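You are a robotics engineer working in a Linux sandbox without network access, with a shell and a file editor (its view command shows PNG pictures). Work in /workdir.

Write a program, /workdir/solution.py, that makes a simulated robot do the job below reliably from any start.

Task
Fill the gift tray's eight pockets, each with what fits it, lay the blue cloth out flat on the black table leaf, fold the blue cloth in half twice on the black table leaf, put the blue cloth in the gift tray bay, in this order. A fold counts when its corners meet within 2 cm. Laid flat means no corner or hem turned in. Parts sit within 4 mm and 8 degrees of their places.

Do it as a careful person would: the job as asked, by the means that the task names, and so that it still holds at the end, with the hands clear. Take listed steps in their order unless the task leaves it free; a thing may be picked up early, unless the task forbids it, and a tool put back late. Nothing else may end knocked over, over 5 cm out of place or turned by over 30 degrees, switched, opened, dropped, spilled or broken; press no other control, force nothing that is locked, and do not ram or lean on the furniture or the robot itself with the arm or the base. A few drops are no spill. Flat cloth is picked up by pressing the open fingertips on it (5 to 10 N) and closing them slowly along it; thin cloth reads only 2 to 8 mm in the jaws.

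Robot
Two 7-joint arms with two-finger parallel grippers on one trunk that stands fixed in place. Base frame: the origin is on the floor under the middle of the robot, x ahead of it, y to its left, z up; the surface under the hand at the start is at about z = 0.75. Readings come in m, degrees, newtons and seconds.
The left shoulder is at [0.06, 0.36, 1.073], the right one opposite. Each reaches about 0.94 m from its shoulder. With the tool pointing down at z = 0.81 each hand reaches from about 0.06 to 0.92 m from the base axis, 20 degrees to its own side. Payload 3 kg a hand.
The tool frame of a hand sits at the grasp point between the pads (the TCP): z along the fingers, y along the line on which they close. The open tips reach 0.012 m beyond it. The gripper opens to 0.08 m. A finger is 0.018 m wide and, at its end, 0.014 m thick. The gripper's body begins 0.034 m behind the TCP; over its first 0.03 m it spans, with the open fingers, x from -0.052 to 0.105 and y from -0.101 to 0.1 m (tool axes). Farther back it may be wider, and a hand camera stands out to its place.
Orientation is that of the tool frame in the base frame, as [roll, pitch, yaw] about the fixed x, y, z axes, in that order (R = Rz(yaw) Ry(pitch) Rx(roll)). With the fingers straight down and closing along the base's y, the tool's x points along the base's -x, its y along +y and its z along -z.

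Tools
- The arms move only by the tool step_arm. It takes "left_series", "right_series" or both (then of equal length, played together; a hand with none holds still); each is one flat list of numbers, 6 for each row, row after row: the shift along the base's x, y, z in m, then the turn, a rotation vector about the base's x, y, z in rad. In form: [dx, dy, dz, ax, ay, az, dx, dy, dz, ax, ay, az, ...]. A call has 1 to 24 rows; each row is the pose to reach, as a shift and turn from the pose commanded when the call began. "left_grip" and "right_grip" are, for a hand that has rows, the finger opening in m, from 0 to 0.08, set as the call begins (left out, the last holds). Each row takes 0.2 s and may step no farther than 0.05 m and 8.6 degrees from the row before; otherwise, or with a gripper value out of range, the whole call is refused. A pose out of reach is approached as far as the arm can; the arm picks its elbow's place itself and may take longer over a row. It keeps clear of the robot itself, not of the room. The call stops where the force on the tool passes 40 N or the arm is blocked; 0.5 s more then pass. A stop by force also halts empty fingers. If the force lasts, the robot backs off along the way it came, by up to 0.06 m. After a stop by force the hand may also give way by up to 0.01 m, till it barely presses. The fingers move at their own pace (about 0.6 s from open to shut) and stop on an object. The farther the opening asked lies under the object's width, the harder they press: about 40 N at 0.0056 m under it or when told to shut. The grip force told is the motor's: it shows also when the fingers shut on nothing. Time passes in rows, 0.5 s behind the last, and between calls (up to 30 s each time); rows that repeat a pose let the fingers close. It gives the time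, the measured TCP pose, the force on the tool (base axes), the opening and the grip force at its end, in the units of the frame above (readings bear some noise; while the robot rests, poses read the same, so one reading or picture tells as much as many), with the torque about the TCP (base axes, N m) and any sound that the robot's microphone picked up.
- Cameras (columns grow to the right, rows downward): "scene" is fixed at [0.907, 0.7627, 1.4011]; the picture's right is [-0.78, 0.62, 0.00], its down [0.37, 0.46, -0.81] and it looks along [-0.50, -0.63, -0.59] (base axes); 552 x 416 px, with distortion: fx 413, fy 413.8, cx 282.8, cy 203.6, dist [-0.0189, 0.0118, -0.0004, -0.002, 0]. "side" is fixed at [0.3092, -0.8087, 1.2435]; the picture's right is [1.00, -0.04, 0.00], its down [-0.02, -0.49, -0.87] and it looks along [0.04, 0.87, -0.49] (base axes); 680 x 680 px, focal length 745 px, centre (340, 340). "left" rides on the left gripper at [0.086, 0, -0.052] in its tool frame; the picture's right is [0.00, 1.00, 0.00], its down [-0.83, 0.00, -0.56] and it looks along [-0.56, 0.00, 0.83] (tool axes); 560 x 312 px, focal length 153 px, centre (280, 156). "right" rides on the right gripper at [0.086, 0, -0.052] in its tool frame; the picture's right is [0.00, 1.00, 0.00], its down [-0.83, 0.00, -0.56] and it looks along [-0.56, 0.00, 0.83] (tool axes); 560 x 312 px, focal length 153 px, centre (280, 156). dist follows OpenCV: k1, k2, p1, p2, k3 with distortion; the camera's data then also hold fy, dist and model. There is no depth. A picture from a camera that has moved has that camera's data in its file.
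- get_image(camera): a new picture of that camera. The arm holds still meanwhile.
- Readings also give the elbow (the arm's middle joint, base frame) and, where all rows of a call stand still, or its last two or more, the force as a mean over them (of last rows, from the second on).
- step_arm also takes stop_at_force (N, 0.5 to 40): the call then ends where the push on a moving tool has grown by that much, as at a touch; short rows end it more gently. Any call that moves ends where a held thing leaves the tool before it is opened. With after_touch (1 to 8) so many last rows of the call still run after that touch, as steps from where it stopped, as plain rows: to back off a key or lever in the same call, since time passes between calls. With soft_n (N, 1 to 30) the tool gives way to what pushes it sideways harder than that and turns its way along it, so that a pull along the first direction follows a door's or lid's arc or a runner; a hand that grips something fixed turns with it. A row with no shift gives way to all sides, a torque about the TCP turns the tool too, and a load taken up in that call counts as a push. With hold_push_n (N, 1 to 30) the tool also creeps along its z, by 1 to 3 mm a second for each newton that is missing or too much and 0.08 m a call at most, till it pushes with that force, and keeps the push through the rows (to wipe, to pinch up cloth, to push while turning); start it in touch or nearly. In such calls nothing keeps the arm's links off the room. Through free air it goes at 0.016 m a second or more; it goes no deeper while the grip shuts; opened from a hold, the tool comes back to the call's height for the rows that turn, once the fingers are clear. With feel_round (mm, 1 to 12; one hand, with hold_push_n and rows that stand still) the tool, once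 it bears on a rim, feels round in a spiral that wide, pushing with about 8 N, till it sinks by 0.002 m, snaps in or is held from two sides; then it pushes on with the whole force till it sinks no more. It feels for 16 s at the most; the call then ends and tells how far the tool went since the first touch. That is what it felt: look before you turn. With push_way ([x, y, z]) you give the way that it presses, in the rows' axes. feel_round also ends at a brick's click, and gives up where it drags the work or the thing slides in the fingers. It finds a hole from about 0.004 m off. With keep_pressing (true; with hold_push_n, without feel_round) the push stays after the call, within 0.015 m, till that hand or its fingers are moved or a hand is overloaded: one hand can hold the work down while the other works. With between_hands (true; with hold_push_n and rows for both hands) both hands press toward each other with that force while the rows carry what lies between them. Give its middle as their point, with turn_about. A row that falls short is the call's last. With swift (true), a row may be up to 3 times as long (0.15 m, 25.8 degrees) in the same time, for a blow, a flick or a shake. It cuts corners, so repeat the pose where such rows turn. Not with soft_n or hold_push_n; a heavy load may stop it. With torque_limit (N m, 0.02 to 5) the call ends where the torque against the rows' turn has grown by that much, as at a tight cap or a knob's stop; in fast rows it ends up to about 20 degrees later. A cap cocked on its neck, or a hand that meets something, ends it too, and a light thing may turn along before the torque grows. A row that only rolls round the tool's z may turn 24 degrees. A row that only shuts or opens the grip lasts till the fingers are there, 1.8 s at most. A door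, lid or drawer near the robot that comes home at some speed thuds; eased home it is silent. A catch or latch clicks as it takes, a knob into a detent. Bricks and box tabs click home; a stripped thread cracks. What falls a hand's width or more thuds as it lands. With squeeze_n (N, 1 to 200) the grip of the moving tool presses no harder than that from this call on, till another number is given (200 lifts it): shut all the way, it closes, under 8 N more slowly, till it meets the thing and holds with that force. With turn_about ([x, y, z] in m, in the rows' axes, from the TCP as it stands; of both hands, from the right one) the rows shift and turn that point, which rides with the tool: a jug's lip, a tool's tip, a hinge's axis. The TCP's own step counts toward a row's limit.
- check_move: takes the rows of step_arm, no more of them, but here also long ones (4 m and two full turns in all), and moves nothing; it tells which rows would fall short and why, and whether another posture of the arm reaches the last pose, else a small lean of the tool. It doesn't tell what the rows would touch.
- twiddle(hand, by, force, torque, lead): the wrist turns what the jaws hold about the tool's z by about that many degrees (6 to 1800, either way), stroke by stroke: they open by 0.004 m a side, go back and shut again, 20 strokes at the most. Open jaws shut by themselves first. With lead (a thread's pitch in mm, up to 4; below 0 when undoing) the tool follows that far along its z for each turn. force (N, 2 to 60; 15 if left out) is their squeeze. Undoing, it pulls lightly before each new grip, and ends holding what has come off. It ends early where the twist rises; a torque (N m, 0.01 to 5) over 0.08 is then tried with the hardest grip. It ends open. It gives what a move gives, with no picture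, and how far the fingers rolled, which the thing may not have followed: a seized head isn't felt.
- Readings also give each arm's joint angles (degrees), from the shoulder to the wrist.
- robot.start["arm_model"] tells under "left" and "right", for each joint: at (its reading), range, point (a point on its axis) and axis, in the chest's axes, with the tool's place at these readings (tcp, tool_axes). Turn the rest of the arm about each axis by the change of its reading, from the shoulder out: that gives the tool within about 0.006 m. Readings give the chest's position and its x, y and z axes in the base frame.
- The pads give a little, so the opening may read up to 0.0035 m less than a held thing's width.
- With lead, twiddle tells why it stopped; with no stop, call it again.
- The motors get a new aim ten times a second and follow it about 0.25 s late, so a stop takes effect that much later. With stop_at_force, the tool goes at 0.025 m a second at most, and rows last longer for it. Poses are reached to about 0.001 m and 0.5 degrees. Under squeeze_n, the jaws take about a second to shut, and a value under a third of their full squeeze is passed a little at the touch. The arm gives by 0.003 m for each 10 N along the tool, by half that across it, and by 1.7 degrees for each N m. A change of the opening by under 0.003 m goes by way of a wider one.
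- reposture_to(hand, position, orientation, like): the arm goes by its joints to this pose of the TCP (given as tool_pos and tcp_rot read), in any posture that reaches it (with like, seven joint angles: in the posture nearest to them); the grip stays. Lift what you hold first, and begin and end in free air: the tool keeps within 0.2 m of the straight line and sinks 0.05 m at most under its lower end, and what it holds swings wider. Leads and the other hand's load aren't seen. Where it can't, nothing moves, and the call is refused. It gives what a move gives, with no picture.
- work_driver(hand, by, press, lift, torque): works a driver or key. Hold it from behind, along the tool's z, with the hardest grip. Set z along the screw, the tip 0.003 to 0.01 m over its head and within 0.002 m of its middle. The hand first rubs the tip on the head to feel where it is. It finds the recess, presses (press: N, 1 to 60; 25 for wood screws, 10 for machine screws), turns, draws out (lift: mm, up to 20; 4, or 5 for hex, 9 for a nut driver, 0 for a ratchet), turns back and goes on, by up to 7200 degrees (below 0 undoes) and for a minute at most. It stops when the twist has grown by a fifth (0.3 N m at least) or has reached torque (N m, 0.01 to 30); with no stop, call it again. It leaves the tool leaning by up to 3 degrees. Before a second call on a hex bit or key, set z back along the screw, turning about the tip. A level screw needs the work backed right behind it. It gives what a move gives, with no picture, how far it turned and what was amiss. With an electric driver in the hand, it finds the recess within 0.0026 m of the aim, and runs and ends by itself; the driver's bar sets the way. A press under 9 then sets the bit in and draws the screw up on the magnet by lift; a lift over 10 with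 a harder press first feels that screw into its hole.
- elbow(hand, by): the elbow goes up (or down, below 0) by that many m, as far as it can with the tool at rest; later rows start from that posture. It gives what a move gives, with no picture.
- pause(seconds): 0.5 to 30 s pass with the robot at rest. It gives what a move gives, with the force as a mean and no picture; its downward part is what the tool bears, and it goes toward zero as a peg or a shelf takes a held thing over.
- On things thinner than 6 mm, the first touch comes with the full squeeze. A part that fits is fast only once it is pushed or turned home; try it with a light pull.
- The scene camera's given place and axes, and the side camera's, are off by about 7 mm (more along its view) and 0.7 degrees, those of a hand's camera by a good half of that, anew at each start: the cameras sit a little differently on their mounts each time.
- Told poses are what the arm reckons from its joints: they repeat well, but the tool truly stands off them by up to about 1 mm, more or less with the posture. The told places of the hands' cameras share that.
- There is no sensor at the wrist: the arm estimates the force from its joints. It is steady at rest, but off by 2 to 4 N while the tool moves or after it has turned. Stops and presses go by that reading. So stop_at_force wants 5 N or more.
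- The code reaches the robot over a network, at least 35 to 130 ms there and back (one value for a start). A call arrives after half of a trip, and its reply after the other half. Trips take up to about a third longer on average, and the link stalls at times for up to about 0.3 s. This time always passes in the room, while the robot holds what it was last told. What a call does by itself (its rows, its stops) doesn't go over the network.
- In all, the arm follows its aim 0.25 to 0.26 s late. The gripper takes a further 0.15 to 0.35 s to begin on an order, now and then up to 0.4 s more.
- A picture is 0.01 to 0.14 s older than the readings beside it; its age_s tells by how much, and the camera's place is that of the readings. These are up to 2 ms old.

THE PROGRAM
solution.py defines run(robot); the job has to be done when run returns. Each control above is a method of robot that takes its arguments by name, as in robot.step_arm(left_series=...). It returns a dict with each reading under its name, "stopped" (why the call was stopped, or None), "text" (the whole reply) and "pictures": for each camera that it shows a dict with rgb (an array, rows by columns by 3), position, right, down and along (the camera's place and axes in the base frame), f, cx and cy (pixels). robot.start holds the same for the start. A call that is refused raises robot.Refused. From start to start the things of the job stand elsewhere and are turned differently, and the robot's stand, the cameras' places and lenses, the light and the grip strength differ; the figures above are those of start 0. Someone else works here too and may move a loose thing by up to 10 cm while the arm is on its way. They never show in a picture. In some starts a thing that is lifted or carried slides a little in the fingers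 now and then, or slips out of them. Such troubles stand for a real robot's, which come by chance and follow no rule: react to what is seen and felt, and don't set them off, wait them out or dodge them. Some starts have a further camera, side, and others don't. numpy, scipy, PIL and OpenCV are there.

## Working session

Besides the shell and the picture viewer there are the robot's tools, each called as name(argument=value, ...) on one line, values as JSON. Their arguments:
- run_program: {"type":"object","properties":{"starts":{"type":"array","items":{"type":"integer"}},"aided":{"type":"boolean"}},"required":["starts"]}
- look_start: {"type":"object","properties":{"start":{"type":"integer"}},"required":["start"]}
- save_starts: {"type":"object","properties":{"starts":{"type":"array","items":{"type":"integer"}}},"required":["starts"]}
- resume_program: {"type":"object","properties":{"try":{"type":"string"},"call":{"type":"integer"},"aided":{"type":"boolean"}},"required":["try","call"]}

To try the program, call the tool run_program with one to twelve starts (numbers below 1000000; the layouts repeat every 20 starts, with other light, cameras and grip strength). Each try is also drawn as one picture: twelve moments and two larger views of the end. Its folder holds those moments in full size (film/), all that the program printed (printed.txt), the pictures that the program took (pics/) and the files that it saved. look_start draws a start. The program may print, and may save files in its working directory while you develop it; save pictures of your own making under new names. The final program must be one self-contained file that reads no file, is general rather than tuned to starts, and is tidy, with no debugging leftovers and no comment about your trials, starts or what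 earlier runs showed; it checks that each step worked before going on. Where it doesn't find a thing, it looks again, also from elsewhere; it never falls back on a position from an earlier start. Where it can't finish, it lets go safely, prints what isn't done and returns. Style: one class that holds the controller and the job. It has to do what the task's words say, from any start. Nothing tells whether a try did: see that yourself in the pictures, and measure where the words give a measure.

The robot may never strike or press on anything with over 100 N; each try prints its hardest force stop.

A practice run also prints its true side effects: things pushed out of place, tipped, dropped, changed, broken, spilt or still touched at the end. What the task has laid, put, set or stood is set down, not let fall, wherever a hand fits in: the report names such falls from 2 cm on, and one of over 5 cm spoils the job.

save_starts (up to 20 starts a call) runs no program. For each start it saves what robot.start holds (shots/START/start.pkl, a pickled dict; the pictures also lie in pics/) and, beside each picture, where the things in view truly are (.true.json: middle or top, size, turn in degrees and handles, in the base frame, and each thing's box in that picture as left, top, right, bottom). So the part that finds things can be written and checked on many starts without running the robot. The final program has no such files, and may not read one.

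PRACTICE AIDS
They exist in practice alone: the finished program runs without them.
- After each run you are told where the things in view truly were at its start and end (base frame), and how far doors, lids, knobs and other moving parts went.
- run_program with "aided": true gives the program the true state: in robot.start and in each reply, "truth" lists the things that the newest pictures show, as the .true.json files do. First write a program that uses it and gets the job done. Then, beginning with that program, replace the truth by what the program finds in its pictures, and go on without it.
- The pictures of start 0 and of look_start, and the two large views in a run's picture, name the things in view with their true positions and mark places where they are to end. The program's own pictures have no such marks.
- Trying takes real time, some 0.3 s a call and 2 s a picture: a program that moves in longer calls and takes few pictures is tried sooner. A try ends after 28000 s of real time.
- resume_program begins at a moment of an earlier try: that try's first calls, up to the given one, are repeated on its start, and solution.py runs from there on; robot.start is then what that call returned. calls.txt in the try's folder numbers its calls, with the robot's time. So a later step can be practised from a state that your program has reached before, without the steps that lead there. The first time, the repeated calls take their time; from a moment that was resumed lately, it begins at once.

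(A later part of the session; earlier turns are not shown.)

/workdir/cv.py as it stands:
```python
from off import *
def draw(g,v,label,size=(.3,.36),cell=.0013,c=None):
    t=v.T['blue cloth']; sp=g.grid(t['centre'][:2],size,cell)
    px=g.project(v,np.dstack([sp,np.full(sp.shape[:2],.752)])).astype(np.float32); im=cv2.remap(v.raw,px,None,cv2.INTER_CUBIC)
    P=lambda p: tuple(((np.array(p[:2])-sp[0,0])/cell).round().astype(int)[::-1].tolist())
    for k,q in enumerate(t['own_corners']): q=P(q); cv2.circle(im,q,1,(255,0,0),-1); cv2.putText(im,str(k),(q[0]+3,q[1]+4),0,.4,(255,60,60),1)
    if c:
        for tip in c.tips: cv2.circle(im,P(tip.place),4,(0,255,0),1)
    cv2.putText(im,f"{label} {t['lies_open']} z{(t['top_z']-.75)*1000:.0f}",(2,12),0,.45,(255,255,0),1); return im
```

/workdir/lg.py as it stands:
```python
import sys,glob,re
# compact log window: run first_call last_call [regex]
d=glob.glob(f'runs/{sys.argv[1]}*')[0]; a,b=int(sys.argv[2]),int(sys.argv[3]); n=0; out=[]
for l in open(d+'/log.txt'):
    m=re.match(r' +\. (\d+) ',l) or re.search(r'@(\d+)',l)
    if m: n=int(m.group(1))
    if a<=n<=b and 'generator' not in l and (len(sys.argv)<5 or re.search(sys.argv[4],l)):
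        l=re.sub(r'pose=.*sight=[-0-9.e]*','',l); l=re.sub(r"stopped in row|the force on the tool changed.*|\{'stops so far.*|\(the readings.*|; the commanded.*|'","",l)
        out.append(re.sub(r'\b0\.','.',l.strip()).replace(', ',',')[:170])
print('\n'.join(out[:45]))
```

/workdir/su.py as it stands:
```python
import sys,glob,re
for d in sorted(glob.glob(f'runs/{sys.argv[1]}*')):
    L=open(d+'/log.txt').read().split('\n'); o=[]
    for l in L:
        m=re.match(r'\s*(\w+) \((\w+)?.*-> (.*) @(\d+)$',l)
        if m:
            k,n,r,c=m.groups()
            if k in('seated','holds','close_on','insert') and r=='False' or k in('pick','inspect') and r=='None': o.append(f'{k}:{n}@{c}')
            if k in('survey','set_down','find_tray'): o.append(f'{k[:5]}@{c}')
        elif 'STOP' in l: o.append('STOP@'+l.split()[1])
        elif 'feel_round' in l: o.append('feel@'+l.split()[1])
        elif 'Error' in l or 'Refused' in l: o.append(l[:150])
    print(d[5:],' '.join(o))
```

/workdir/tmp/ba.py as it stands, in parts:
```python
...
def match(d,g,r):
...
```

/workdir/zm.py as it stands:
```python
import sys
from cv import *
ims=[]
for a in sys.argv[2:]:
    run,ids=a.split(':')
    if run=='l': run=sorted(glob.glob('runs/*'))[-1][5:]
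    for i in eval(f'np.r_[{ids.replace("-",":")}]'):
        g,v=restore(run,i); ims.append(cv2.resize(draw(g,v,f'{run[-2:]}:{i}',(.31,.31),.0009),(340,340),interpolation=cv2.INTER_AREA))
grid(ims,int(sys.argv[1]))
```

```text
truly, at the end (base frame, m): gift tray middle [0.387, -0.337, 0.758], turned 2.0 degrees; cleaner bottle middle [0.355, -0.413, 0.767], turned 3.0 degrees; mini driver middle [0.347, -0.375, 0.762], turned 2.0 degrees; lens brush middle [0.44, -0.371, 0.763], turned 2.0 degrees; gel pot middle [0.452, -0.413, 0.765], turned 66.0 degrees; pad pot middle [0.416, -0.45, 0.764], turned -118.0 degrees; screw vial middle [0.46, -0.454, 0.767], turned -56.0 degrees; hook box middle [0.328, -0.456, 0.763], turned 3.0 degrees; wax cube middle [0.374, -0.453, 0.765], turned -87.0 degrees; blue cloth middle [0.382, -0.268, 0.759], its own corners [[0.313, -0.24, 0.758], [0.33, -0.215, 0.755], [0.309, -0.209, 0.755], [0.318, -0.222, 0.758]], 27% lying open; black table leaf top [0.418, 0.05, 0.75], turned -90.0 degrees; gift tray bay top [0.385, -0.278, 0.753], turned 2.0 degrees; torn plastic bag middle [0.566, 0.584, 0.752], its own corners [[0.521, 0.483, 0.752], [0.613, 0.483, 0.751], [0.613, 0.693, 0.753], [0.521, 0.693, 0.753]], 100% lying open; lid ear middle [0.646, 0.466, 0.814], turned to 90.0 degrees (shut 0.0, open 90.0); box near end wall middle [0.641, 0.453, 0.766], turned to 90.0 degrees (shut 0.0, open 90.0); tuck flap middle [0.725, 0.47, 0.843], turned to 90.0 degrees (shut 0.0, open 105.0)
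truly, parts that move: lid ear turns from 0 (shut) to 90 (open) degrees: 0 at the start, 0 to 90 on the way, 90 at the end; corner tab turns from 0 (shut) to 90 (open) degrees: 0 at the start, 0 to 90 on the way, 90 at the end; box near end wall turns from 0 (shut) to 90 (open) degrees: 3 at the start, 3 to 3 on the way, 3 at the end; box near end wall turns from 0 (shut) to 90 (open) degrees: 0 at the start, 0 to 0 on the way, 0 at the end; left temple arm turns from 85 (shut) to 0 (open) degrees: -0 at the start, -0 to -0 on the way, -0 at the end; corner tab turns from 0 (shut) to 90 (open) degrees: 5 at the start, -0 to 5 on the way, -0 at the end; corner tab turns from 0 (shut) to 90 (open) degrees: 0 at the start, 0 to 0 on the way, 0 at the end; box near end wall turns from 0 (shut) to 90 (open) degrees: 90 at the start, 0 to 90 on the way, 90 at the end
Done: filling the pockets
Done: laying the cloth flat, folding it and putting it in the bay
Done: the last look at the pockets
8 1430 872

start 87: the program ran to its end; ended at 1091 s after 640 calls; force stops 0; side effects: none; picture: runs/061_start87/film.png
truly, at the start (base frame, m): gift tray middle [0.396, -0.46, 0.758], turned 0.0 degrees; cleaner bottle middle [0.279, 0.31, 0.763], turned -82.0 degrees; mini driver middle [0.49, 0.146, 0.758], turned -140.0 degrees; lens brush middle [0.364, 0.406, 0.759], turned 168.0 degrees; gel pot middle [0.357, 0.099, 0.761], turned 161.0 degrees; pad pot middle [0.53, 0.032, 0.76], turned 158.0 degrees; screw vial middle [0.484, 0.35, 0.763], turned -56.0 degrees; hook box middle [0.388, 0.319, 0.759], turned 113.0 degrees; wax cube middle [0.525, -0.125, 0.761], turned 102.0 degrees; blue cloth middle [0.386, -0.037, 0.766], its own corners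 [[0.347, 0.053, 0.751], [0.342, -0.053, 0.752], [0.362, -0.149, 0.751], [0.442, 0.002, 0.751]], 33% lying open; black table leaf top [0.418, -0.05, 0.75], turned -90.0 degrees; gift tray bay top [0.396, -0.401, 0.753], turned 0.0 degrees; corner tab middle [0.641, 0.069, 0.807], turned to 5.0 degrees (shut 0.0, open 90.0); corner tab middle [0.641, 0.067, 0.804], turned to 0.0 degrees (shut 0.0, open 90.0); box near end wall middle [0.646, 0.116, 0.806], turned to 3.0 degrees (shut 0.0, open 90.0); box near end wall middle [0.645, 0.114, 0.803], turned to 0.0 degrees (shut 0.0, open 90.0)
truly, at the end (base frame, m): gift tray middle [0.395, -0.458, 0.758], turned -1.0 degrees; cleaner bottle middle [0.358, -0.532, 0.767], turned 0.0 degrees; mini driver middle [0.352, -0.494, 0.762], turned -1.0 degrees; lens brush middle [0.445, -0.494, 0.763], turned 0.0 degrees; gel pot middle [0.456, -0.538, 0.765], turned -138.0 degrees; pad pot middle [0.416, -0.573, 0.764], turned 129.0 degrees; screw vial middle [0.461, -0.578, 0.767], turned -72.0 degrees; hook box middle [0.33, -0.573, 0.763], turned -1.0 degrees; wax cube middle [0.375, -0.573, 0.765], turned 89.0 degrees; blue cloth middle [0.381, -0.026, 0.754], its own corners [[0.322, -0.091, 0.76], [0.331, -0.084, 0.753], [0.338, -0.082, 0.755], [0.338, -0.097, 0.751]], 27% lying open; black table leaf top [0.418, -0.05, 0.75], turned -90.0 degrees; gift tray bay top [0.396, -0.399, 0.753], turned -1.0 degrees; torn plastic bag middle [0.565, 0.484, 0.752], its own corners [[0.521, 0.383, 0.752], [0.613, 0.383, 0.751], [0.613, 0.593, 0.753], [0.521, 0.593, 0.753]], 100% lying open; lid ear middle [0.646, 0.366, 0.814], turned to 90.0 degrees (shut 0.0, open 90.0); black mailer bag middle [0.706, -0.653, 0.767], its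 own corners [[0.56, -0.562, 0.767], [0.543, -0.706, 0.767], [0.86, -0.744, 0.767], [0.878, -0.6, 0.768]], 100% lying open; corner tab middle [0.643, 0.367, 0.769], turned to 90.0 degrees (shut 0.0, open 90.0)
truly, parts that move: corner tab turns from 0 (shut) to 90 (open) degrees: 5 at the start, 0 to 5 on the way, 5 at the end; corner tab turns from 0 (shut) to 90 (open) degrees: 0 at the start, 0 to 0 on the way, 0 at the end; box near end wall turns from 0 (shut) to 90 (open) degrees: 3 at the start, 3 to 3 on the way, 3 at the end; box near end wall turns from 0 (shut) to 90 (open) degrees: 0 at the start, 0 to 0 on the way, 0 at the end; lid ear turns from 0 (shut) to 90 (open) degrees: 90 at the start, 90 to 90 on the way, 90 at the end; tuck flap turns from 0 (shut) to 105 (open) degrees: 90 at the start, 90 to 90 on the way, 90 at the end; lid ear turns from 0 (shut) to 90 (open) degrees: 0 at the start, 0 to 0 on the way, 0 at the end; posting box lid turns from 90 (shut) to 0 (open) degrees: 0 at the start, 0 to 0 on the way, 0 at the end
Done: filling the pockets
Not done: laying the cloth flat, folding it and putting it in the bay; the last look at the pockets (the cloth could not be laid in the bay)
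8 1189 640

start 88: the program ran to its end; ended at 817 s after 461 calls; force stops 1, the hardest at 40 N; side effects: none; picture: runs/061_start88/film.png
truly, at the start (base frame, m): gift tray middle [0.495, -0.509, 0.758], turned -173.0 degrees; cleaner bottle middle [0.447, 0.441, 0.763], turned 103.0 degrees; mini driver middle [0.594, 0.075, 0.758], turned -168.0 degrees; lens brush middle [0.667, 0.197, 0.759], turned -154.0 degrees; gel pot middle [0.559, 0.205, 0.761], turned -43.0 degrees; pad pot middle [0.474, 0.174, 0.76], turned 143.0 degrees; screw vial middle [0.588, 0.267, 0.763], turned -54.0 degrees; hook box middle [0.482, 0.097, 0.759], turned -51.0 degrees; wax cube middle [0.616, 0.015, 0.761], turned 106.0 degrees; blue cloth middle [0.494, -0.054, 0.766], its own corners [[0.422, 0.04, 0.77], [0.461, -0.063, 0.752], [0.477, -0.172, 0.751], [0.587, 0.004, 0.751]], 37% lying open; black table leaf top [0.518, -0.05, 0.75], turned -90.0 degrees; gift tray bay top [0.503, -0.568, 0.753], turned -173.0 degrees; box near end wall middle [0.746, 0.116, 0.806], turned to 3.0 degrees (shut 0.0, open 90.0); box near end wall middle [0.745, 0.114, 0.803], turned to 0.0 degrees (shut 0.0, open 90.0); corner tab middle [0.741, 0.069, 0.807], turned to 5.0 degrees (shut 0.0, open 90.0); corner tab middle [0.741, 0.066, 0.804], turned to 0.0 degrees (shut 0.0, open 90.0)
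truly, at the end (base frame, m): gift tray middle [0.496, -0.502, 0.758], turned -173.0 degrees; cleaner bottle middle [0.521, -0.424, 0.767], turned -172.0 degrees; mini driver middle [0.533, -0.459, 0.762], turned -173.0 degrees; lens brush middle [0.44, -0.471, 0.763], turned -173.0 degrees; gel pot middle [0.424, -0.43, 0.765], turned -140.0 degrees; pad pot middle [0.457, -0.39, 0.764], turned 136.0 degrees; screw vial middle [0.412, -0.39, 0.767], turned 126.0 degrees; hook box middle [0.545, -0.379, 0.763], turned -173.0 degrees; wax cube middle [0.499, -0.383, 0.769], turned 97.0 degrees; blue cloth middle [0.458, -0.064, 0.758], its own corners [[0.414, -0.082, 0.751], [0.42, -0.069, 0.751], [0.373, -0.069, 0.751], [0.42, -0.062, 0.753]], 25% lying open; black table leaf top [0.518, -0.05, 0.75], turned -90.0 degrees; gift tray bay top [0.504, -0.56, 0.753], turned -173.0 degrees; torn plastic bag middle [0.666, 0.484, 0.752], its own corners [[0.621, 0.383, 0.752], [0.713, 0.383, 0.751], [0.713, 0.593, 0.753], [0.621, 0.593, 0.753]], 100% lying open
truly, parts that move: box near end wall turns from 0 (shut) to 90 (open) degrees: 3 at the start, 3 to 3 on the way, 3 at the end; box near end wall turns from 0 (shut) to 90 (open) degrees: 0 at the start, 0 to 0 on the way, 0 at the end; corner tab turns from 0 (shut) to 90 (open) degrees: 5 at the start, 0 to 5 on the way, 5 at the end; corner tab turns from 0 (shut) to 90 (open) degrees: 0 at the start, 0 to 0 on the way, 0 at the end; lid ear turns from 0 (shut) to 90 (open) degrees: 90 at the start, 90 to 90 on the way, 90 at the end; lid ear turns from 0 (shut) to 90 (open) degrees: 0 at the start, 0 to 0 on the way, 0 at the end; tuck flap turns from 0 (shut) to 105 (open) degrees: 90 at the start, 90 to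 90 on the way, 90 at the end; corner tab turns from 0 (shut) to 90 (open) degrees: 0 at the start, 0 to 90 on the way, 0 at the end
Done: filling the pockets
Not done: laying the cloth flat, folding it and putting it in the bay; the last look at the pockets (refold)
8 950 461

start 89: the program ran to its end; ended at 1146 s after 583 calls; force stops 2, the hardest at 40 N; side effects: none; picture: runs/061_start89/film.png
truly, at the start (base frame, m): gift tray middle [0.436, -0.423, 0.758], turned -3.0 degrees; cleaner bottle middle [0.479, 0.351, 0.763], turned -85.0 degrees; mini driver middle [0.505, 0.148, 0.758], turned -69.0 degrees; lens brush middle [0.592, 0.221, 0.759], turned 118.0 degrees; gel pot middle [0.367, 0.185, 0.761], turned -79.0 degrees; pad pot middle [0.566, 0.145, 0.76], turned 17.0 degrees; screw vial middle [0.437, 0.115, 0.763], turned 13.0 degrees; hook box middle [0.492, 0.016, 0.759], turned -179.0 degrees; wax cube middle [0.565, 0.051, 0.761], turned 136.0 degrees; blue cloth middle [0.468, -0.099, 0.767], its own corners [[0.469, -0.003, 0.751], [0.446, -0.102, 0.751], [0.422, -0.148, 0.751], [0.508, -0.093, 0.75]], 25% lying open; black table leaf top [0.468, -0.05, 0.75], turned -90.0 degrees; gift tray bay top [0.439, -0.364, 0.753], turned -3.0 degrees; corner tab middle [0.691, 0.069, 0.807], turned to 5.0 degrees (shut 0.0, open 90.0); corner tab middle [0.691, 0.066, 0.804], turned to 0.0 degrees (shut 0.0, open 90.0); box near end wall middle [0.696, 0.116, 0.806], turned to 3.0 degrees (shut 0.0, open 90.0); box near end wall middle [0.695, 0.114, 0.803], turned to 0.0 degrees (shut 0.0, open 90.0)
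truly, at the end (base frame, m): gift tray middle [0.436, -0.42, 0.758], turned -4.0 degrees; cleaner bottle middle [0.395, -0.492, 0.767], turned -4.0 degrees; mini driver middle [0.393, -0.454, 0.762], turned -4.0 degrees; lens brush middle [0.484, -0.46, 0.763], turned -4.0 degrees; gel pot middle [0.494, -0.503, 0.765], turned -8.0 degrees; pad pot middle [0.451, -0.535, 0.764], turned -2.0 degrees; screw vial middle [0.495, -0.544, 0.767], turned -6.0 degrees; hook box middle [0.365, -0.531, 0.763], turned 177.0 degrees; wax cube middle [0.41, -0.534, 0.765], turned 86.0 degrees; blue cloth middle [0.52, 0.006, 0.755], its own corners [[0.552, -0.146, 0.752], [0.43, 0.056, 0.755], [0.553, 0.166, 0.751], [0.412, -0.005, 0.757]], 49% lying open; black table leaf top [0.468, -0.05, 0.75], turned -90.0 degrees; gift tray bay top [0.44, -0.361, 0.753], turned -4.0 degrees; torn plastic bag middle [0.616, 0.484, 0.752], its own corners [[0.571, 0.383, 0.752], [0.663, 0.383, 0.751], [0.663, 0.593, 0.753], [0.571, 0.593, 0.753]], 100% lying open; lid ear middle [0.696, 0.366, 0.814], turned to 90.0 degrees (shut 0.0, open 90.0)
truly, parts that move: corner tab turns from 0 (shut) to 90 (open) degrees: 5 at the start, 0 to 5 on the way, 5 at the end; corner tab turns from 0 (shut) to 90 (open) degrees: 0 at the start, 0 to 0 on the way, 0 at the end; box near end wall turns from 0 (shut) to 90 (open) degrees: 3 at the start, 3 to 3 on the way, 3 at the end; box near end wall turns from 0 (shut) to 90 (open) degrees: 0 at the start, 0 to 0 on the way, 0 at the end; lid ear turns from 0 (shut) to 90 (open) degrees: 90 at the start, 90 to 90 on the way, 90 at the end; tuck flap turns from 0 (shut) to 105 (open) degrees: 90 at the start, 90 to 90 on the way, 90 at the end; lid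 ear turns from 0 (shut) to 90 (open) degrees: 0 at the start, 0 to 0 on the way, 0 at the end; corner tab turns from 0 (shut) to 90 (open) degrees: 0 at the start, 0 to 90 on the way, 0 at the end
Done: filling the pockets
Not done: laying the cloth flat, folding it and putting it in the bay; the last look at the pockets (the cloth does not lie flat)
8 1587 583

start 90: the program ran to its end; ended at 1466 s after 849 calls; force stops 6, the hardest at 40 N; side effects: none; picture: runs/061_start90/film.png
truly, at the start (base frame, m): gift tray middle [0.44, -0.283, 0.758], turned 9.0 degrees; cleaner bottle middle [0.417, 0.253, 0.763], turned -158.0 degrees; mini driver middle [0.348, 0.411, 0.758], turned -64.0 degrees; lens brush middle [0.447, 0.433, 0.759], turned 54.0 degrees; gel pot middle [0.493, 0.331, 0.761], turned 132.0 degrees; pad pot middle [0.577, 0.063, 0.76], turned -173.0 degrees; screw vial middle [0.602, 0.132, 0.763], turned -86.0 degrees; hook box middle [0.477, 0.166, 0.759], turned 38.0 degrees; wax cube middle [0.529, 0.4, 0.761], turned -179.0 degrees; blue cloth middle [0.435, 0.018, 0.768], its own corners [[0.42, 0.122, 0.751], [0.406, 0.011, 0.752], [0.385, -0.054, 0.761], [0.49, 0.029, 0.751]], 28% lying open; black table leaf top [0.468, 0.05, 0.75], turned -90.0 degrees; gift tray bay top [0.431, -0.225, 0.753], turned 9.0 degrees; lid ear middle [0.712, 0.307, 0.804], turned to 0.0 degrees (shut 0.0, open 90.0); lid ear middle [0.711, 0.304, 0.802], turned to 0.0 degrees (shut 0.0, open 90.0); corner tab middle [0.704, 0.262, 0.805], turned to 0.0 degrees (shut 0.0, open 90.0); lid ear middle [0.696, 0.466, 0.814], turned to 90.0 degrees (shut 0.0, open 90.0)
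truly, at the end (base frame, m): gift tray middle [0.434, -0.277, 0.758], turned 9.0 degrees; cleaner bottle middle [0.41, -0.356, 0.767], turned 9.0 degrees; mini driver middle [0.399, -0.32, 0.762], turned 9.0 degrees; lens brush middle [0.49, -0.306, 0.763], turned 9.0 degrees; gel pot middle [0.509, -0.347, 0.765], turned -135.0 degrees; pad pot middle [0.476, -0.386, 0.764], turned 161.0 degrees; screw vial middle [0.52, -0.386, 0.767], turned -77.0 degrees; hook box middle [0.39, -0.402, 0.763], turned 9.0 degrees; wax cube middle [0.435, -0.395, 0.765], turned -171.0 degrees; blue cloth middle [0.417, -0.21, 0.758], its own corners [[0.347, -0.167, 0.757], [0.35, -0.164, 0.757], [0.351, -0.162, 0.76], [0.345, -0.178, 0.757]], 27% lying open; black table leaf top [0.468, 0.05, 0.75], turned -90.0 degrees; gift tray bay top [0.425, -0.218, 0.753], turned 9.0 degrees; torn plastic bag middle [0.615, 0.584, 0.752], its own corners [[0.571, 0.483, 0.752], [0.663, 0.483, 0.751], [0.663, 0.693, 0.753], [0.571, 0.693, 0.753]], 100% lying open; lid ear middle [0.696, 0.466, 0.814], turned to 90.0 degrees (shut 0.0, open 90.0); corner tab middle [0.693, 0.467, 0.769], turned to 90.0 degrees (shut 0.0, open 90.0); box near end wall middle [0.691, 0.454, 0.766], turned to 90.0 degrees (shut 0.0, open 90.0)
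truly, parts that move: lid ear turns from 0 (shut) to 90 (open) degrees: 0 at the start, 0 to 0 on the way, 0 at the end; lid ear turns from 0 (shut) to 90 (open) degrees: 0 at the start, 0 to 0 on the way, 0 at the end; corner tab turns from 0 (shut) to 90 (open) degrees: 0 at the start, 0 to 90 on the way, 90 at the end; lid ear turns from 0 (shut) to 90 (open) degrees: 90 at the start, 90 to 90 on the way, 90 at the end; corner tab turns from 0 (shut) to 90 (open) degrees: 0 at the start, 0 to 5 on the way, 5 at the end; corner tab turns from 0 (shut) to 90 (open) degrees: 0 at the start, 0 to 0 on the way, 0 at the end; left temple arm turns from 85 (shut) to 0 (open) degrees: -0 at the start, -0 to -0 on the way, -0 at the end; box near end wall turns from 0 (shut) to 90 (open) degrees: 3 at the start, 3 to 3 on the way, 3 at the end
Done: filling the pockets
Done: laying the cloth flat, folding it and putting it in the bay
Done: the last look at the pockets
8 1565 849

start 91: the program ran to its end; ended at 1096 s after 660 calls; force stops 0; side effects: none; picture: runs/061_start91/film.png
truly, at the start (base frame, m): gift tray middle [0.606, -0.419, 0.758], turned -2.0 degrees; cleaner bottle middle [0.555, 0.26, 0.763], turned -167.0 degrees; mini driver middle [0.72, 0.048, 0.758], turned -176.0 degrees; lens brush middle [0.665, 0.146, 0.759], turned 83.0 degrees; gel pot middle [0.687, 0.375, 0.761], turned -127.0 degrees; pad pot middle [0.784, 0.169, 0.76], turned -86.0 degrees; screw vial middle [0.501, 0.151, 0.763], turned -45.0 degrees; hook box middle [0.533, 0.076, 0.759], turned -179.0 degrees; wax cube middle [0.677, -0.021, 0.761], turned 78.0 degrees; blue cloth middle [0.574, -0.156, 0.763], its own corners [[0.546, -0.065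, 0.751], [0.563, -0.169, 0.75], [0.555, -0.266, 0.751], [0.652, -0.079, 0.751]], 35% lying open; black table leaf top [0.618, -0.1, 0.75], turned -90.0 degrees; gift tray bay top [0.608, -0.36, 0.753], turned -2.0 degrees
truly, at the end (base frame, m): gift tray middle [0.605, -0.415, 0.758], turned -2.0 degrees; cleaner bottle middle [0.566, -0.489, 0.767], turned -1.0 degrees; mini driver middle [0.562, -0.451, 0.762], turned -3.0 degrees; lens brush middle [0.655, -0.454, 0.763], turned -2.0 degrees; gel pot middle [0.666, -0.497, 0.765], turned -53.0 degrees; pad pot middle [0.625, -0.531, 0.764], turned -105.0 degrees; screw vial middle [0.669, -0.538, 0.767], turned -62.0 degrees; hook box middle [0.537, -0.529, 0.763], turned 178.0 degrees; wax cube middle [0.583, -0.531, 0.765], turned 88.0 degrees; blue cloth middle [0.607, -0.363, 0.759], its own corners [[0.538, -0.314, 0.757], [0.56, -0.33, 0.764], [0.534, -0.321, 0.755], [0.541, -0.3, 0.755]], 27% lying open; black table leaf top [0.618, -0.1, 0.75], turned -90.0 degrees; gift tray bay top [0.607, -0.356, 0.753], turned -2.0 degrees
truly, parts that move: lid ear turns from 0 (shut) to 90 (open) degrees: 90 at the start, 0 to 90 on the way, 0 at the end; left temple arm turns from 85 (shut) to 0 (open) degrees: -0 at the start, -0 to -0 on the way, -0 at the end; corner tab turns from 0 (shut) to 90 (open) degrees: 5 at the start, 0 to 5 on the way, 0 at the end; box near end wall turns from 0 (shut) to 90 (open) degrees: 3 at the start, 0 to 90 on the way, 3 at the end; box near end wall turns from 0 (shut) to 90 (open) degrees: 3 at the start, 3 to 3 on the way, 3 at the end; corner tab turns from 0 (shut) to 90 (open) degrees: 0 at the start, 0 to 0 on the way, 0 at the end; box near end wall turns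 from 0 (shut) to 90 (open) degrees: 0 at the start, 0 to 0 on the way, 0 at the end; tuck flap turns from 0 (shut) to 105 (open) degrees: 90 at the start, 90 to 90 on the way, 90 at the end
Done: filling the pockets
Done: laying the cloth flat, folding it and putting it in the bay
Done: the last look at the pockets
8 1143 660
```

```bash
cd /workdir; cat cm.py; cat > fs.py <<'EOF'
import sys,glob,re
# fold summary
for d in sorted(glob.glob(f'runs/{sys.argv[1]}*')):
    L=[l.strip() for l in open(d+'/log.txt') if l.startswith(('SEE','NOTE'))]
    k=next((i for i,l in enumerate(L) if 'fold_once' in l),len(L))
    pre=''.join('D' if 'NOTE hem' in l else 'i' if 'iron' in l else '' for l in L[:k]); print('==',d[5:],pre)
    out=[]
    for l in L[max(k-1,0):]:
        if re.match('NOTE (fold_|take_folded|held)',l): continue
        l=re.sub(r'^(NOTE|SEE) ','',l); l=re.sub(r' [0-3-]:\d\.\d','',l); out.append('  '+re.sub(r'\b0\.','.',l)[:120])
    print('\n'.join(out[:int(sys.argv[2]) if len(sys.argv)>2 else 16]))
EOF
python3 fs.py 061 13
```

```text
import sys,re
from cv import *
# compact montage of several runs: one row (or more) each
rows=[]; W=int(sys.argv[2]) if len(sys.argv)>2 else 8
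for d in sorted(glob.glob(f'runs/{sys.argv[1]}*')):
    ims=[]; out=d[5:]+' '
    for l in open(d+'/log.txt').read().split('\n'):
        if l.startswith('SEE'):
            w=l.split(); i=int(w[1]); g,v=restore(d[5:],i)
            ims.append(cv2.resize(draw(g,v,d[-2:]+':'+' '.join(w[1:3]),(.31,.31),.0013),(200,200),interpolation=cv2.INTER_AREA))
            out+=' => '+' '.join(w[1:5]+w[6:7]+(w[9:] if w[9]=='s' else w[9:10])).replace(' ?','')+'\n   '
        elif l.startswith('NOTE'): out+=re.sub(r'@\d+|var |stopped in row|no take_hem.*','',l[5:]).replace('0.00','').replace(', ',',').strip()[:110]+'; '
        elif l.startswith(('Trace','  File','Runtime','Refused')) or 'Error' in l: out+=l[:200]+'\n'
    print(out.rstrip()); rows+=ims+[np.zeros((200,200,3),np.uint8)]*(-len(ims)%W)
grid(rows,W)
== 061_start80 DDDDDii
  118 FLAT @660 .97 .96 [247,249] .97 z11 [241,235,241,242]
  pinched 120 @669 [20, 24] [117,-96,-104,108] [122,118,-122,-123] [1,11,1,1] 0
  landed 121 @673 [20, 24] [-114,-94,-107,-100] [119,120,-120,-128] [1,9,1,1] 11
  122 STRIP @680 .51 .5 [132,252] .95 z16 s [-65,-44,-56,-51] t [120,121,-119,-127] z [1,9,1,1]
  pinched 124 @689 [32, 32] [-96,-95,92,103] [-54,-30,-56,-50] [1,8,1,1] 1
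  no carry @691 [.0032, .0032] clock: 1352.2 left_tool_pos: [.262, .1205, .9271] left_tcp_rot: [-179.9, 16.1, 83.9] left_f
  no carry @692 [.0032, .0032] clock: 1353.0 left_tool_pos: [.2617, .12, .9268] left_tcp_rot: [-179.9, 16.1, 83.9] left_fo
  125 SQUARE @705 .27 .27 [132,138] .92 z25 s [-18,1,4,13] t [-9,6,-12,16] z [1,11,3,1] MAX 40
  regrip 126 @715 [28] [-104,-81,-89,-66] [62,65,49,68] [1,13,3,1] 1
  landed 127 @718 [28] [-107,-84,-91,-67] [67,65,55,73] [5,18,7,6] 8
  bay 128 @723 [ 4. -. 10.] MAX 41 top 31 2.43
== 061_start81 DDDii
  101 FLAT @489 .96 .95 [247,253] .95 z9 [239,241,242,235]
  pinched 103 @496 [22, 19] [-103,-104,107,104] [124,-122,-131,115] [5,1,1,7] 0
  landed 104 @500 [22, 19] [-106,-107,-100,-103] [122,-124,-131,116] [9,2,3,1] 10
  105 STRIP @507 .51 .5 [128,257] .96 z11 s [-61,-62,-57,-58] t [123,-120,-128,119] z [9,3,4,1]
  pinched 107 @516 [32, 105] [-94,95,105,-93] [-54,-57,-52,-52] [10,3,4,1] 1
  landed 108 @520 [35, 103] [-95,-92,-107,-101] [-51,-56,-47,-50] [14,1,1,2] 7
  109 SQUARE @527 .25 .24 [127,131] .91 z22 s [2,7,-9,-2] t [-1,-6,4,1] z [13,1,1,2] MAX 19
  regrip 110 @537 [35] [-88,-86,-102,-94] [-43,-50,-40,-43] [14,1,1,3] 1
  landed 111 @540 [32] [-87,-111,-114,-93] [-45,-52,-51,-42] [18,5,5,7] 6
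  bay 112 @545 [-2. -3.  8.] MAX 28 top 24 2.55
== 061_start82 DD
  88 FLAT @420 .97 .96 [248,250] .97 z7 [238,244,243,240]
  pinched 90 @427 [19, 22] [106,-104,-104,104] [122,121,-124,-124] [3,3,1,1] 0
  landed 91 @431 [19, 22] [-101,-105,-107,-103] [123,121,-123,-122] [1,9,1,1] 10
  92 STRIP @438 .5 .5 [128,250] .97 z14 s [-58,-61,-61,-58] t [124,122,-122,-121] z [1,8,1,1]
  pinched 94 @447 [28, 96] [-97,-91,98,99] [-51,-56,-57,-55] [1,7,1,1] 1
  landed 95 @451 [28, 90] [-99,-87,-92,-85] [-57,-67,-60,-15] [2,10,3,1] 6
  97 ? @460 .27 .27 [138,141] .87 z23 [17,10,46,44]
  98 ? @462 .27 .27 [138,140] .88 z23 [17,10,46,44]
== 061_start83 DDi
  319 FLAT @1006 .98 .97 [249,249] .98 z8 [240,245,244,237]
  pinched 321 @1014 [20, 20] [106,106,-106,-102] [-123,120,126,-121] [1,3,1,1] -1
  landed 322 @1018 [20, 20] [-99,-100,-105,-104] [-125,118,125,-121] [1,1,1,1] 10
  323 STRIP @1025 .51 .51 [129,253] .97 z8 s [-58,-59,-61,-59] t [-124,120,124,-121] z [1,1,1,1]
  pinched 325 @1035 [26, 103] [102,-94,-95,97] [-54,-54,-58,-53] [1,1,1,2] 1
  landed 326 @1039 [29, 29] [-101,-91,-94,-83] [-51,-61,-64,-62] [1,1,1,2] 8
  328 SQUARE @1049 .26 .26 [129,131] .98 z16 s [-8,0,-1,10] t [8,-1,-4,-3] z [1,1,1,3] MAX 21
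  regrip 329 @1059 [86] [-103,-94,-94,-84] [-52,-61,-63,-63] [1,1,1,3] 0
  landed 330 @1062 [79] [-115,-107,-95,-107] [-50,-58,-66,-59] [5,7,8,6] 7
  bay 331 @1067 [ . 12.  8.] MAX 25 top 25 2.42
== 061_start84 DDii
  84 FLAT @367 .95 .94 [247,249] .96 z9 [246,232,241,241]
  pinched 86 @375 [21, 21] [107,-105,-101,107] [-126,-117,124,120] [1,1,9,2] -1
  landed 87 @379 [21, 19] [-102,-110,-103,-98] [-123,-114,125,121] [1,2,9,1] 11
  88 STRIP @387 .51 .5 [127,252] .97 z11 s [-59,-63,-58,-57] t [-123,-115,124,121] z [1,2,9,1]
  pinched 90 @396 [27, 32] [92,84,-93,-94] [-61,-62,-54,-52] [1,2,9,1] 1
  landed 91 @400 [27, 32] [-97,-79,-97,-98] [-54,-64,-58,-56] [1,1,10,1] 7
  93 SQUARE @410 .26 .25 [127,130] .96 z24 s [-5,15,-5,-6] t [4,-6,0,2] z [1,1,10,1] MAX 22
  regrip 94 @420 [30] [-90,-71,-89,-91] [-57,-66,-59,-59] [1,1,11,1] 1
  landed 95 @423 [29] [-98,-96,-96,-97] [-56,-59,-56,-56] [5,5,16,6] 7
  bay 96 @428 [. 1. 8.] MAX 11 top 27 2.8
== 061_start85 Di
  79 FLAT @345 .94 .96 [248,250] .97 z8 [242,239,241,242]
  pinched 81 @353 [19, 23] [107,-104,-104,105] [125,118,-128,-121] [1,1,1,1] 0
  landed 82 @357 [19, 23] [-103,-106,-108,-102] [125,119,-127,-123] [1,2,1,1] 10
  83 STRIP @364 .5 .5 [128,253] .96 z16 s [-58,-60,-63,-59] t [126,119,-125,-122] z [1,2,1,1]
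  pinched 85 @373 [30, 72] [-94,-87,99,97] [-55,-55,-58,-55] [1,2,1,1] 1
  landed 86 @377 [30, 68] [-100,-88,-91,-98] [-48,-54,-54,-44] [2,6,2,1] 8
  88 SQUARE @387 .26 .26 [130,133] .95 z21 s [-6,6,3,-4] t [2,-4,-4,5] z [2,6,2,1] MAX 14
  regrip 89 @398 [27] [-104,-92,-95,-102] [-59,-63,-64,-55] [2,6,2,1] 1
  landed 90 @401 [27] [-107,-94,-109,-107] [-66,-65,-71,-68] [8,10,7,8] 8
  bay 91 @406 [  9. -11.   8.] MAX 14 top 23 2.78
== 061_start86 DDiii
  116 FLAT @471 .95 .95 [249,252] .95 z13 [230,236,244,244]
  pinched 118 @479 [18, 18] [-106,-96,115,108] [120,-119,-124,121] [1,5,1,1] 0
  landed 119 @483 [18, 18] [-106,-93,-114,-98] [116,-120,-118,126] [4,7,6,1] 10
  120 STRIP @490 .52 .51 [135,251] .94 z14 s [-59,-45,-66,-53] t [112,-124,-122,122] z [5,7,7,1]
  pinched 122 @499 [28, 38] [-79,98,97,-90] [-57,-32,-55,-52] [3,8,6,1] 1
  landed 123 @503 [28, 28] [-79,-80,-92,-92] [-57,-43,-61,-49] [5,0,1,3] 7
  125 SQUARE @513 .26 .26 [133,134] .93 z31 s [7,6,-5,-6] t [-4,10,-8,4] z [5,0,1,3] MAX 21
  regrip 126 @523 [28] [-77,-86,-95,-94] [-62,-46,-66,-54] [6,0,1,4] 1
  landed 127 @526 [24] [-70,-101,-108,-95] [-71,-51,-72,-62] [9,5,5,8] 7
  bay 128 @531 [-2.  8.  9.] MAX 30 top 24 2.48
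== 061_start87 DDii
  116 FLAT @511 .97 .96 [247,250] .97 z10 [240,240,234,242]
  pinched 118 @519 [20, 20] [106,107,-102,-105] [-123,121,126,-118] [9,1,1,1] -1
  landed 119 @523 [20, 20] [-100,-99,-101,-106] [-125,122,124,-119] [1,1,3,3] 11
  120 STRIP @531 .51 .5 [127,254] .97 z11 s [-60,-59,-59,-63] t [-125,122,123,-118] z [1,1,3,4]
  pinched 122 @540 [26, 99] [103,-95,-94,94] [-55,-50,-50,-57] [1,1,2,5] 1
  landed 123 @544 [26, 38] [-105,-95,-94,-89] [-49,-48,-48,-60] [9,4,5,1] 6
  125 SQUARE @554 .27 .27 [135,136] .93 z16 s [-9,1,2,6] t [3,3,4,-8] z [9,3,6,1] MAX 20
  landed 126 @564 [12] [-106,-96,-93,-90] [-53,-53,-51,-63] [9,3,8,1] 0
  bay 127 @569 [ 16. 380.   3.] MAX 19 top 17 1.2
  128 SQUARE @571 .28 .27 [136,137] .92 z17 s [-9,1,3,6] t [2,3,4,-8] z [9,3,6,1] MAX 19
  landed 129 @581 [0] [-107,-97,-92,-93] [-50,-50,-49,-59] [9,3,9,1] 0
  bay 130 @586 [ 11. 379.   3.] MAX 20 top 20 1.2
  131 SQUARE @588 .28 .27 [134,137] .93 z20 s [-10,1,4,6] t [2,3,4,-8] z [9,3,6,1] MAX 20
== 061_start88 DDii
  85 FLAT @386 .96 .96 [249,250] .96 z10 [239,241,233,242]
  pinched 87 @394 [19, 18] [108,106,-104,-105] [-126,117,122,-118] [1,2,1,1] -1
  landed 88 @398 [19, 18] [-99,-97,-107,-109] [-127,118,119,-119] [1,1,1,1] 10
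  89 STRIP @405 .52 .51 [129,252] .98 z10 s [-60,-58,-61,-63] t [-126,118,118,-119] z [1,1,1,1]
  pinched 91 @414 [26, 26] [103,-96,-90,92] [-54,-51,-58,-59] [1,1,1,1] 1
  landed 92 @418 [26, 28] [-103,-104,-94,-88] [-47,-45,-59,-58] [1,1,1,3] 9
  94 SQUARE @428 .26 .26 [131,132] .95 z23 s [-6,-7,3,9] t [5,6,-6,-5] z [1,1,3,3] MAX 20
  regrip 95 @439 [28] [-100,-101,-90,-86] [-52,-51,-63,-63] [1,1,5,2] 1
  no carry @441 [.0446, .0028] stopped in row 12 (right hand): the force on the tool passed its limit at 40 N (the reading
  bay 96 @453 [ -17. -497.    8.] MAX 48 top 27 1.42
  98 ? @457 .25 .25 [125,148] .85 z27 s [7,13,-34,13] t [-11,2,2,9] z [1,1,1,3] MAX 48
  99 ? @459 .25 .25 [125,147] .86 z27 s [7,13,-34,13] t [-11,2,2,9] z [1,1,1,3] MAX 48
== 061_start89 DDDDDDDDDDD
  95 ? @581 .49 .48 [164,310] .6 z24 [236,165,222,199]
== 061_start90 DDDDDi
  103 FLAT @572 .98 .96 [247,250] .97 z8 [240,238,242,240]
  pinched 105 @580 [20, 20] [-103,106,105,-104] [-125,-120,122,119] [1,1,1,1] -1
  landed 106 @584 [20, 20] [-103,-99,-95,-108] [-124,-119,124,118] [1,1,3,1] 11
  107 STRIP @591 .51 .5 [128,253] .97 z13 s [-60,-59,-56,-63] t [-122,-118,126,120] z [1,1,2,1]
  pinched 109 @600 [28, 96] [96,94,-100,-92] [-58,-56,-52,-58] [1,1,2,1] 1
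  landed 110 @604 [28, 32] [-84,-90,-97,-86] [-65,-59,-58,-65] [1,1,2,2] 8
  112 SQUARE @614 .27 .26 [128,132] .97 z20 s [6,0,-8,3] t [-3,3,3,-4] z [1,1,2,2] MAX 15
  regrip 113 @624 [80] [-87,-93,-100,-89] [-66,-61,-61,-66] [1,1,2,2] 0
  landed 114 @627 [68] [-101,-103,-105,-90] [-69,-65,-64,-71] [7,7,12,9] 7
  bay 115 @632 [-7. 10.  8.] MAX 17 top 27 2.95
== 061_start91 DD
  195 FLAT @591 .96 .96 [247,252] .97 z10 [238,238,240,240]
  pinched 197 @598 [22, 20] [108,-99,-105,105] [124,117,-125,-120] [1,2,3,1] 0
  landed 198 @602 [22, 20] [-110,-93,-108,-101] [119,118,-120,-125] [1,5,3,5] 10
  199 STRIP @609 .51 .51 [135,251] .93 z21 s [-64,-47,-59,-54] t [120,119,-119,-124] z [1,6,4,3]
  pinched 201 @618 [29, 31] [-93,-91,93,101] [-53,-33,-59,-53] [1,5,3,4] 1
  landed 202 @622 [29, 29] [-92,-79,-85,-104] [-58,-41,-59,-48] [4,12,1,1] 8
  204 SQUARE @631 .28 .28 [135,138] .92 z20 s [-2,9,5,-13] t [-6,11,-8,4] z [4,11,1,1] MAX 26
  regrip 205 @642 [29] [-97,-90,-92,-112] [-54,-34,-55,-42] [1,12,1,1] 0
  landed 206 @645 [24] [-102,-83,-95,-116] [-77,-53,-81,-74] [7,14,5,6] 6
  bay 207 @650 [-8. 17.  9.] MAX 38 top 31 2.47
  bay 208 @657 [-. -7.  9.] MAX 37 top 30 2.6
```

```bash
cd /workdir; python3 zm.py 4 061_start80:118,122,125 061_start82:97 061_start86:116,120,125 061_start87:125 061_start91:195,199,204 061_start88:94
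```

```text
(no output)
```

View /workdir/tmp/a.png

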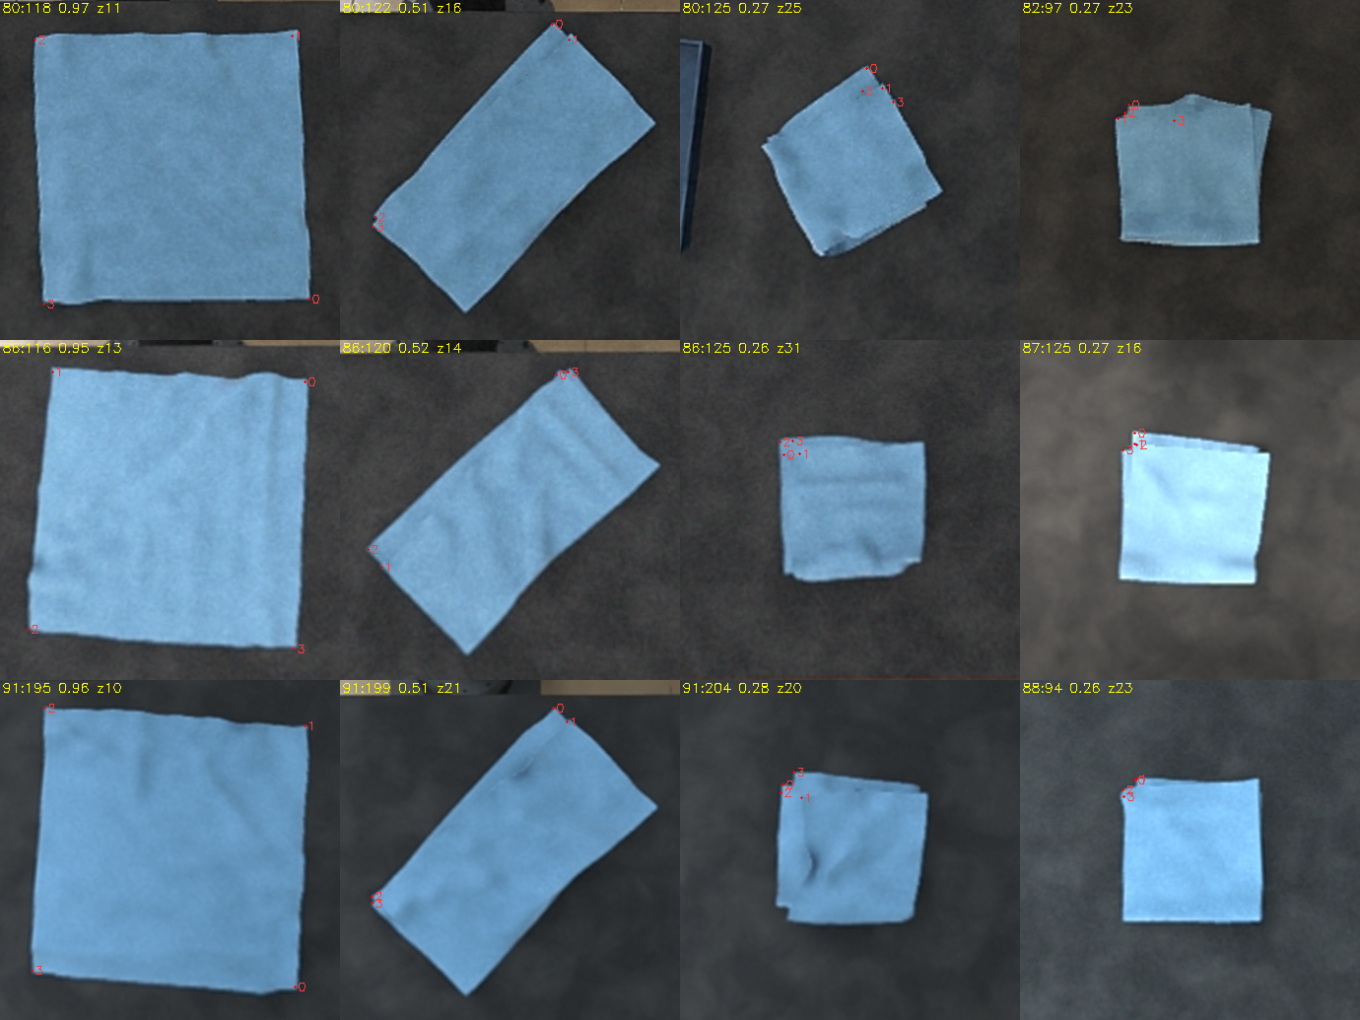

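```bash
cd /workdir; python3 lg.py 061_start88 439 446; python3 lg.py 061_start87 555 564 '^ +\. '; python3 su.py 061 | cut -c1-200 | head -50
```

```text
NOTE regrip 95 @439 [28] [-100,-101,-90,-86] [-52,-51,-63,-63] [1,1,5,2] 1
tray_corners () -> [[.57,-.3477],[.6078,-.6292],[.3857,-.3724],[.4235,-.6539]] @439
. 440 774.6 r [.4718,-.2801,.7743] F[2.0,2.5,-.7] g0.0028
. 441 777.5 r [.4839,-.3975,.7976] F[.5,1.5,.9] g0.0028  STOP  12 (right hand): the force on the tool passed its limit at 40 N
carry ({hands=(right),span=0,lean=0,hang=.105,low=.012,station=[.5096,-.5964,.7726,7.6409]},[.5496,-.0156,.772,89.0186],[.4686,-.2907,.776,7.6409],[.4739,-.3303,.798,7.64
NOTE no carry @441 [.0446,.0028]  12 (right hand): the force on the tool passed its limit at 40 N
tow ({hands=(right),span=0,lean=0,hang=.105,low=.012,station=[.5096,-.5964,.7726,7.6409]}) -> False @441
. 442 780.3 l [.3803,.5805,1.1203] F[.6,-.2,1.5] g0.0446 r [.4834,-.3971,1.1204] F[1.1,1.1,-.5] g0.0028
. 443 781.1 l [.3879,.5798,1.1206] F[-.2,.5,1.2] g0.0446 r [.4915,-.3974,1.1199] F[.1,1.2,.7] g0.0028
. 444 782.9 l [.3885,.58,1.1197] F[-.5,.8,1.5] g0.0396 {left_grip: .04}
. 445 784.7 l [.38,.5797,1.0302] F[-.7,.3,1.9] g0.0396
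straighten (left) -> None @445
. 446 790.1 r [.4914,.1916,1.1202] F[.3,-.2,.1] g0.0028
. 555 947.9 r [.4828,-.0223,.8124] F[.4,.2,.9] g0.0499 {right_grip: .05}
. 556 950.4 r [.4831,-.0223,.7684] F[-1.2,-.2,-.7] g0.0499 {stop_at_force: 10}
. 557 951.8 r [.4837,-.0218,.7638] F[-1.0,-1.0,8.6] g0.0502 {hold_push_n: 7}
. 558 953.1 r [.4783,-.0214,.7638] F[-.3,.0,5.3] g0.0403 {hold_push_n: 7,squeeze_n: 200,right_grip: .04}
. 559 954.4 r [.4734,-.0213,.764] F[1.5,.7,5.4] g0.0302 {hold_push_n: 7,squeeze_n: 200,right_grip: .03}
. 560 956.0 r [.4682,-.0221,.764] F[1.6,.8,4.4] g0.018 {hold_push_n: 7,squeeze_n: 200,right_grip: .02}
. 561 957.3 r [.4647,-.0207,.7642] F[1.0,-.5,6.1] g0.0104 {hold_push_n: 7,squeeze_n: 200,right_grip: .01}
. 562 958.6 r [.4583,-.0212,.7642] F[1.9,-.2,7.0] g0.0012 {hold_push_n: 7,squeeze_n: 200,right_grip: .0}
. 563 959.7 r [.4581,-.0212,.7643] F[2.9,-.8,5.5] g0.0012 {hold_push_n: 4,right_grip: .0}
061_start80 find_@6 surve@20 pick:mini@25 STOP@47 set_d@49 STOP@84 set_d@86 STOP@123 set_d@125 STOP@160 set_d@162 holds:wax@175 insert:wax@175 set_d@180 holds:wax@192 insert:wax@192 STOP@195 set_d@197
061_start81 find_@6 surve@20 STOP@40 set_d@42 seated:mini@64 set_d@83 find_@99 STOP@103 set_d@124 STOP@139 STOP@140 STOP@166 set_d@168 STOP@185 STOP@186 set_d@212 pick:screw@218 STOP@234 STOP@235 STOP
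061_start82 find_@6 surve@20 STOP@39 set_d@41 STOP@76 STOP@77 STOP@103 STOP@104 STOP@130 set_d@132 holds:wax@146 insert:wax@146 STOP@149 set_d@151 STOP@166 STOP@167 holds:screw@189 insert:screw@189 se
061_start83 find_@6 surve@20 STOP@57 STOP@58 STOP@61 STOP@62 STOP@67 STOP@68 STOP@71 STOP@72 STOP@78 STOP@79 STOP@85 STOP@86 STOP@92 STOP@93 STOP@99 STOP@100 STOP@106 STOP@107 insert:lens@108 set_d@11
061_start84 find_@6 surve@20 STOP@41 set_d@43 STOP@78 STOP@96 set_d@98 STOP@131 set_d@133 STOP@147 STOP@164 STOP@182 set_d@184 STOP@220 STOP@238 set_d@240 STOP@288 STOP@323 STOP@417
061_start85 find_@6 surve@20 STOP@40 set_d@42 set_d@81 close_on:lens@94 pick:lens@94 STOP@107 STOP@108 holds:hook@124 insert:hook@124 STOP@126 set_d@128 STOP@144 STOP@165 STOP@166 STOP@172 STOP@173 ST
061_start86 find_@6 surve@20 STOP@40 set_d@42 STOP@58 holds:wax@112 insert:wax@112 STOP@113 set_d@117 inspect:wax@119 pick:wax@119 surve@125 STOP@142 STOP@143 set_d@164 surve@189 STOP@224 set_d@226 ho
061_start87 find_@6 surve@20 STOP@40 STOP@41 STOP@47 STOP@48 STOP@54 STOP@55 STOP@61 STOP@62 STOP@68 STOP@69 STOP@75 STOP@76 STOP@82 STOP@83 STOP@89 STOP@90 STOP@96 STOP@97 insert:mini@98 STOP@101 set
061_start88 find_@6 find_@16 surve@30 STOP@47 pick:lens@64 STOP@79 set_d@81 STOP@97 STOP@118 STOP@119 STOP@124 STOP@144 set_d@166 STOP@182 STOP@183 STOP@220 STOP@239 set_d@241 STOP@259 STOP@260 STOP@2
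061_start89 find_@6 surve@20 STOP@44 set_d@46 STOP@63 STOP@64 STOP@70 STOP@89 set_d@91 STOP@110 STOP@128 STOP@146 STOP@166 STOP@205 set_d@226 STOP@243 STOP@244 STOP@310 STOP@337 STOP@345 STOP@369 STOP
061_start90 find_@6 surve@20 close_on:mini@36 pick:mini@36 STOP@51 set_d@53 STOP@89 set_d@91 STOP@145 set_d@147 set_d@222 STOP@237 STOP@256 STOP@257 STOP@261 STOP@262 STOP@268 STOP@269 STOP@275 STOP@2
061_start91 find_@6 surve@20 set_d@41 STOP@74 set_d@76 find_@129 STOP@134 seated:wax@138 seated:screw@160 find_@164 find_@168 surve@174 pick:screw@179 pick:screw@183 surve@189 inspect:screw@196 pick:s
```

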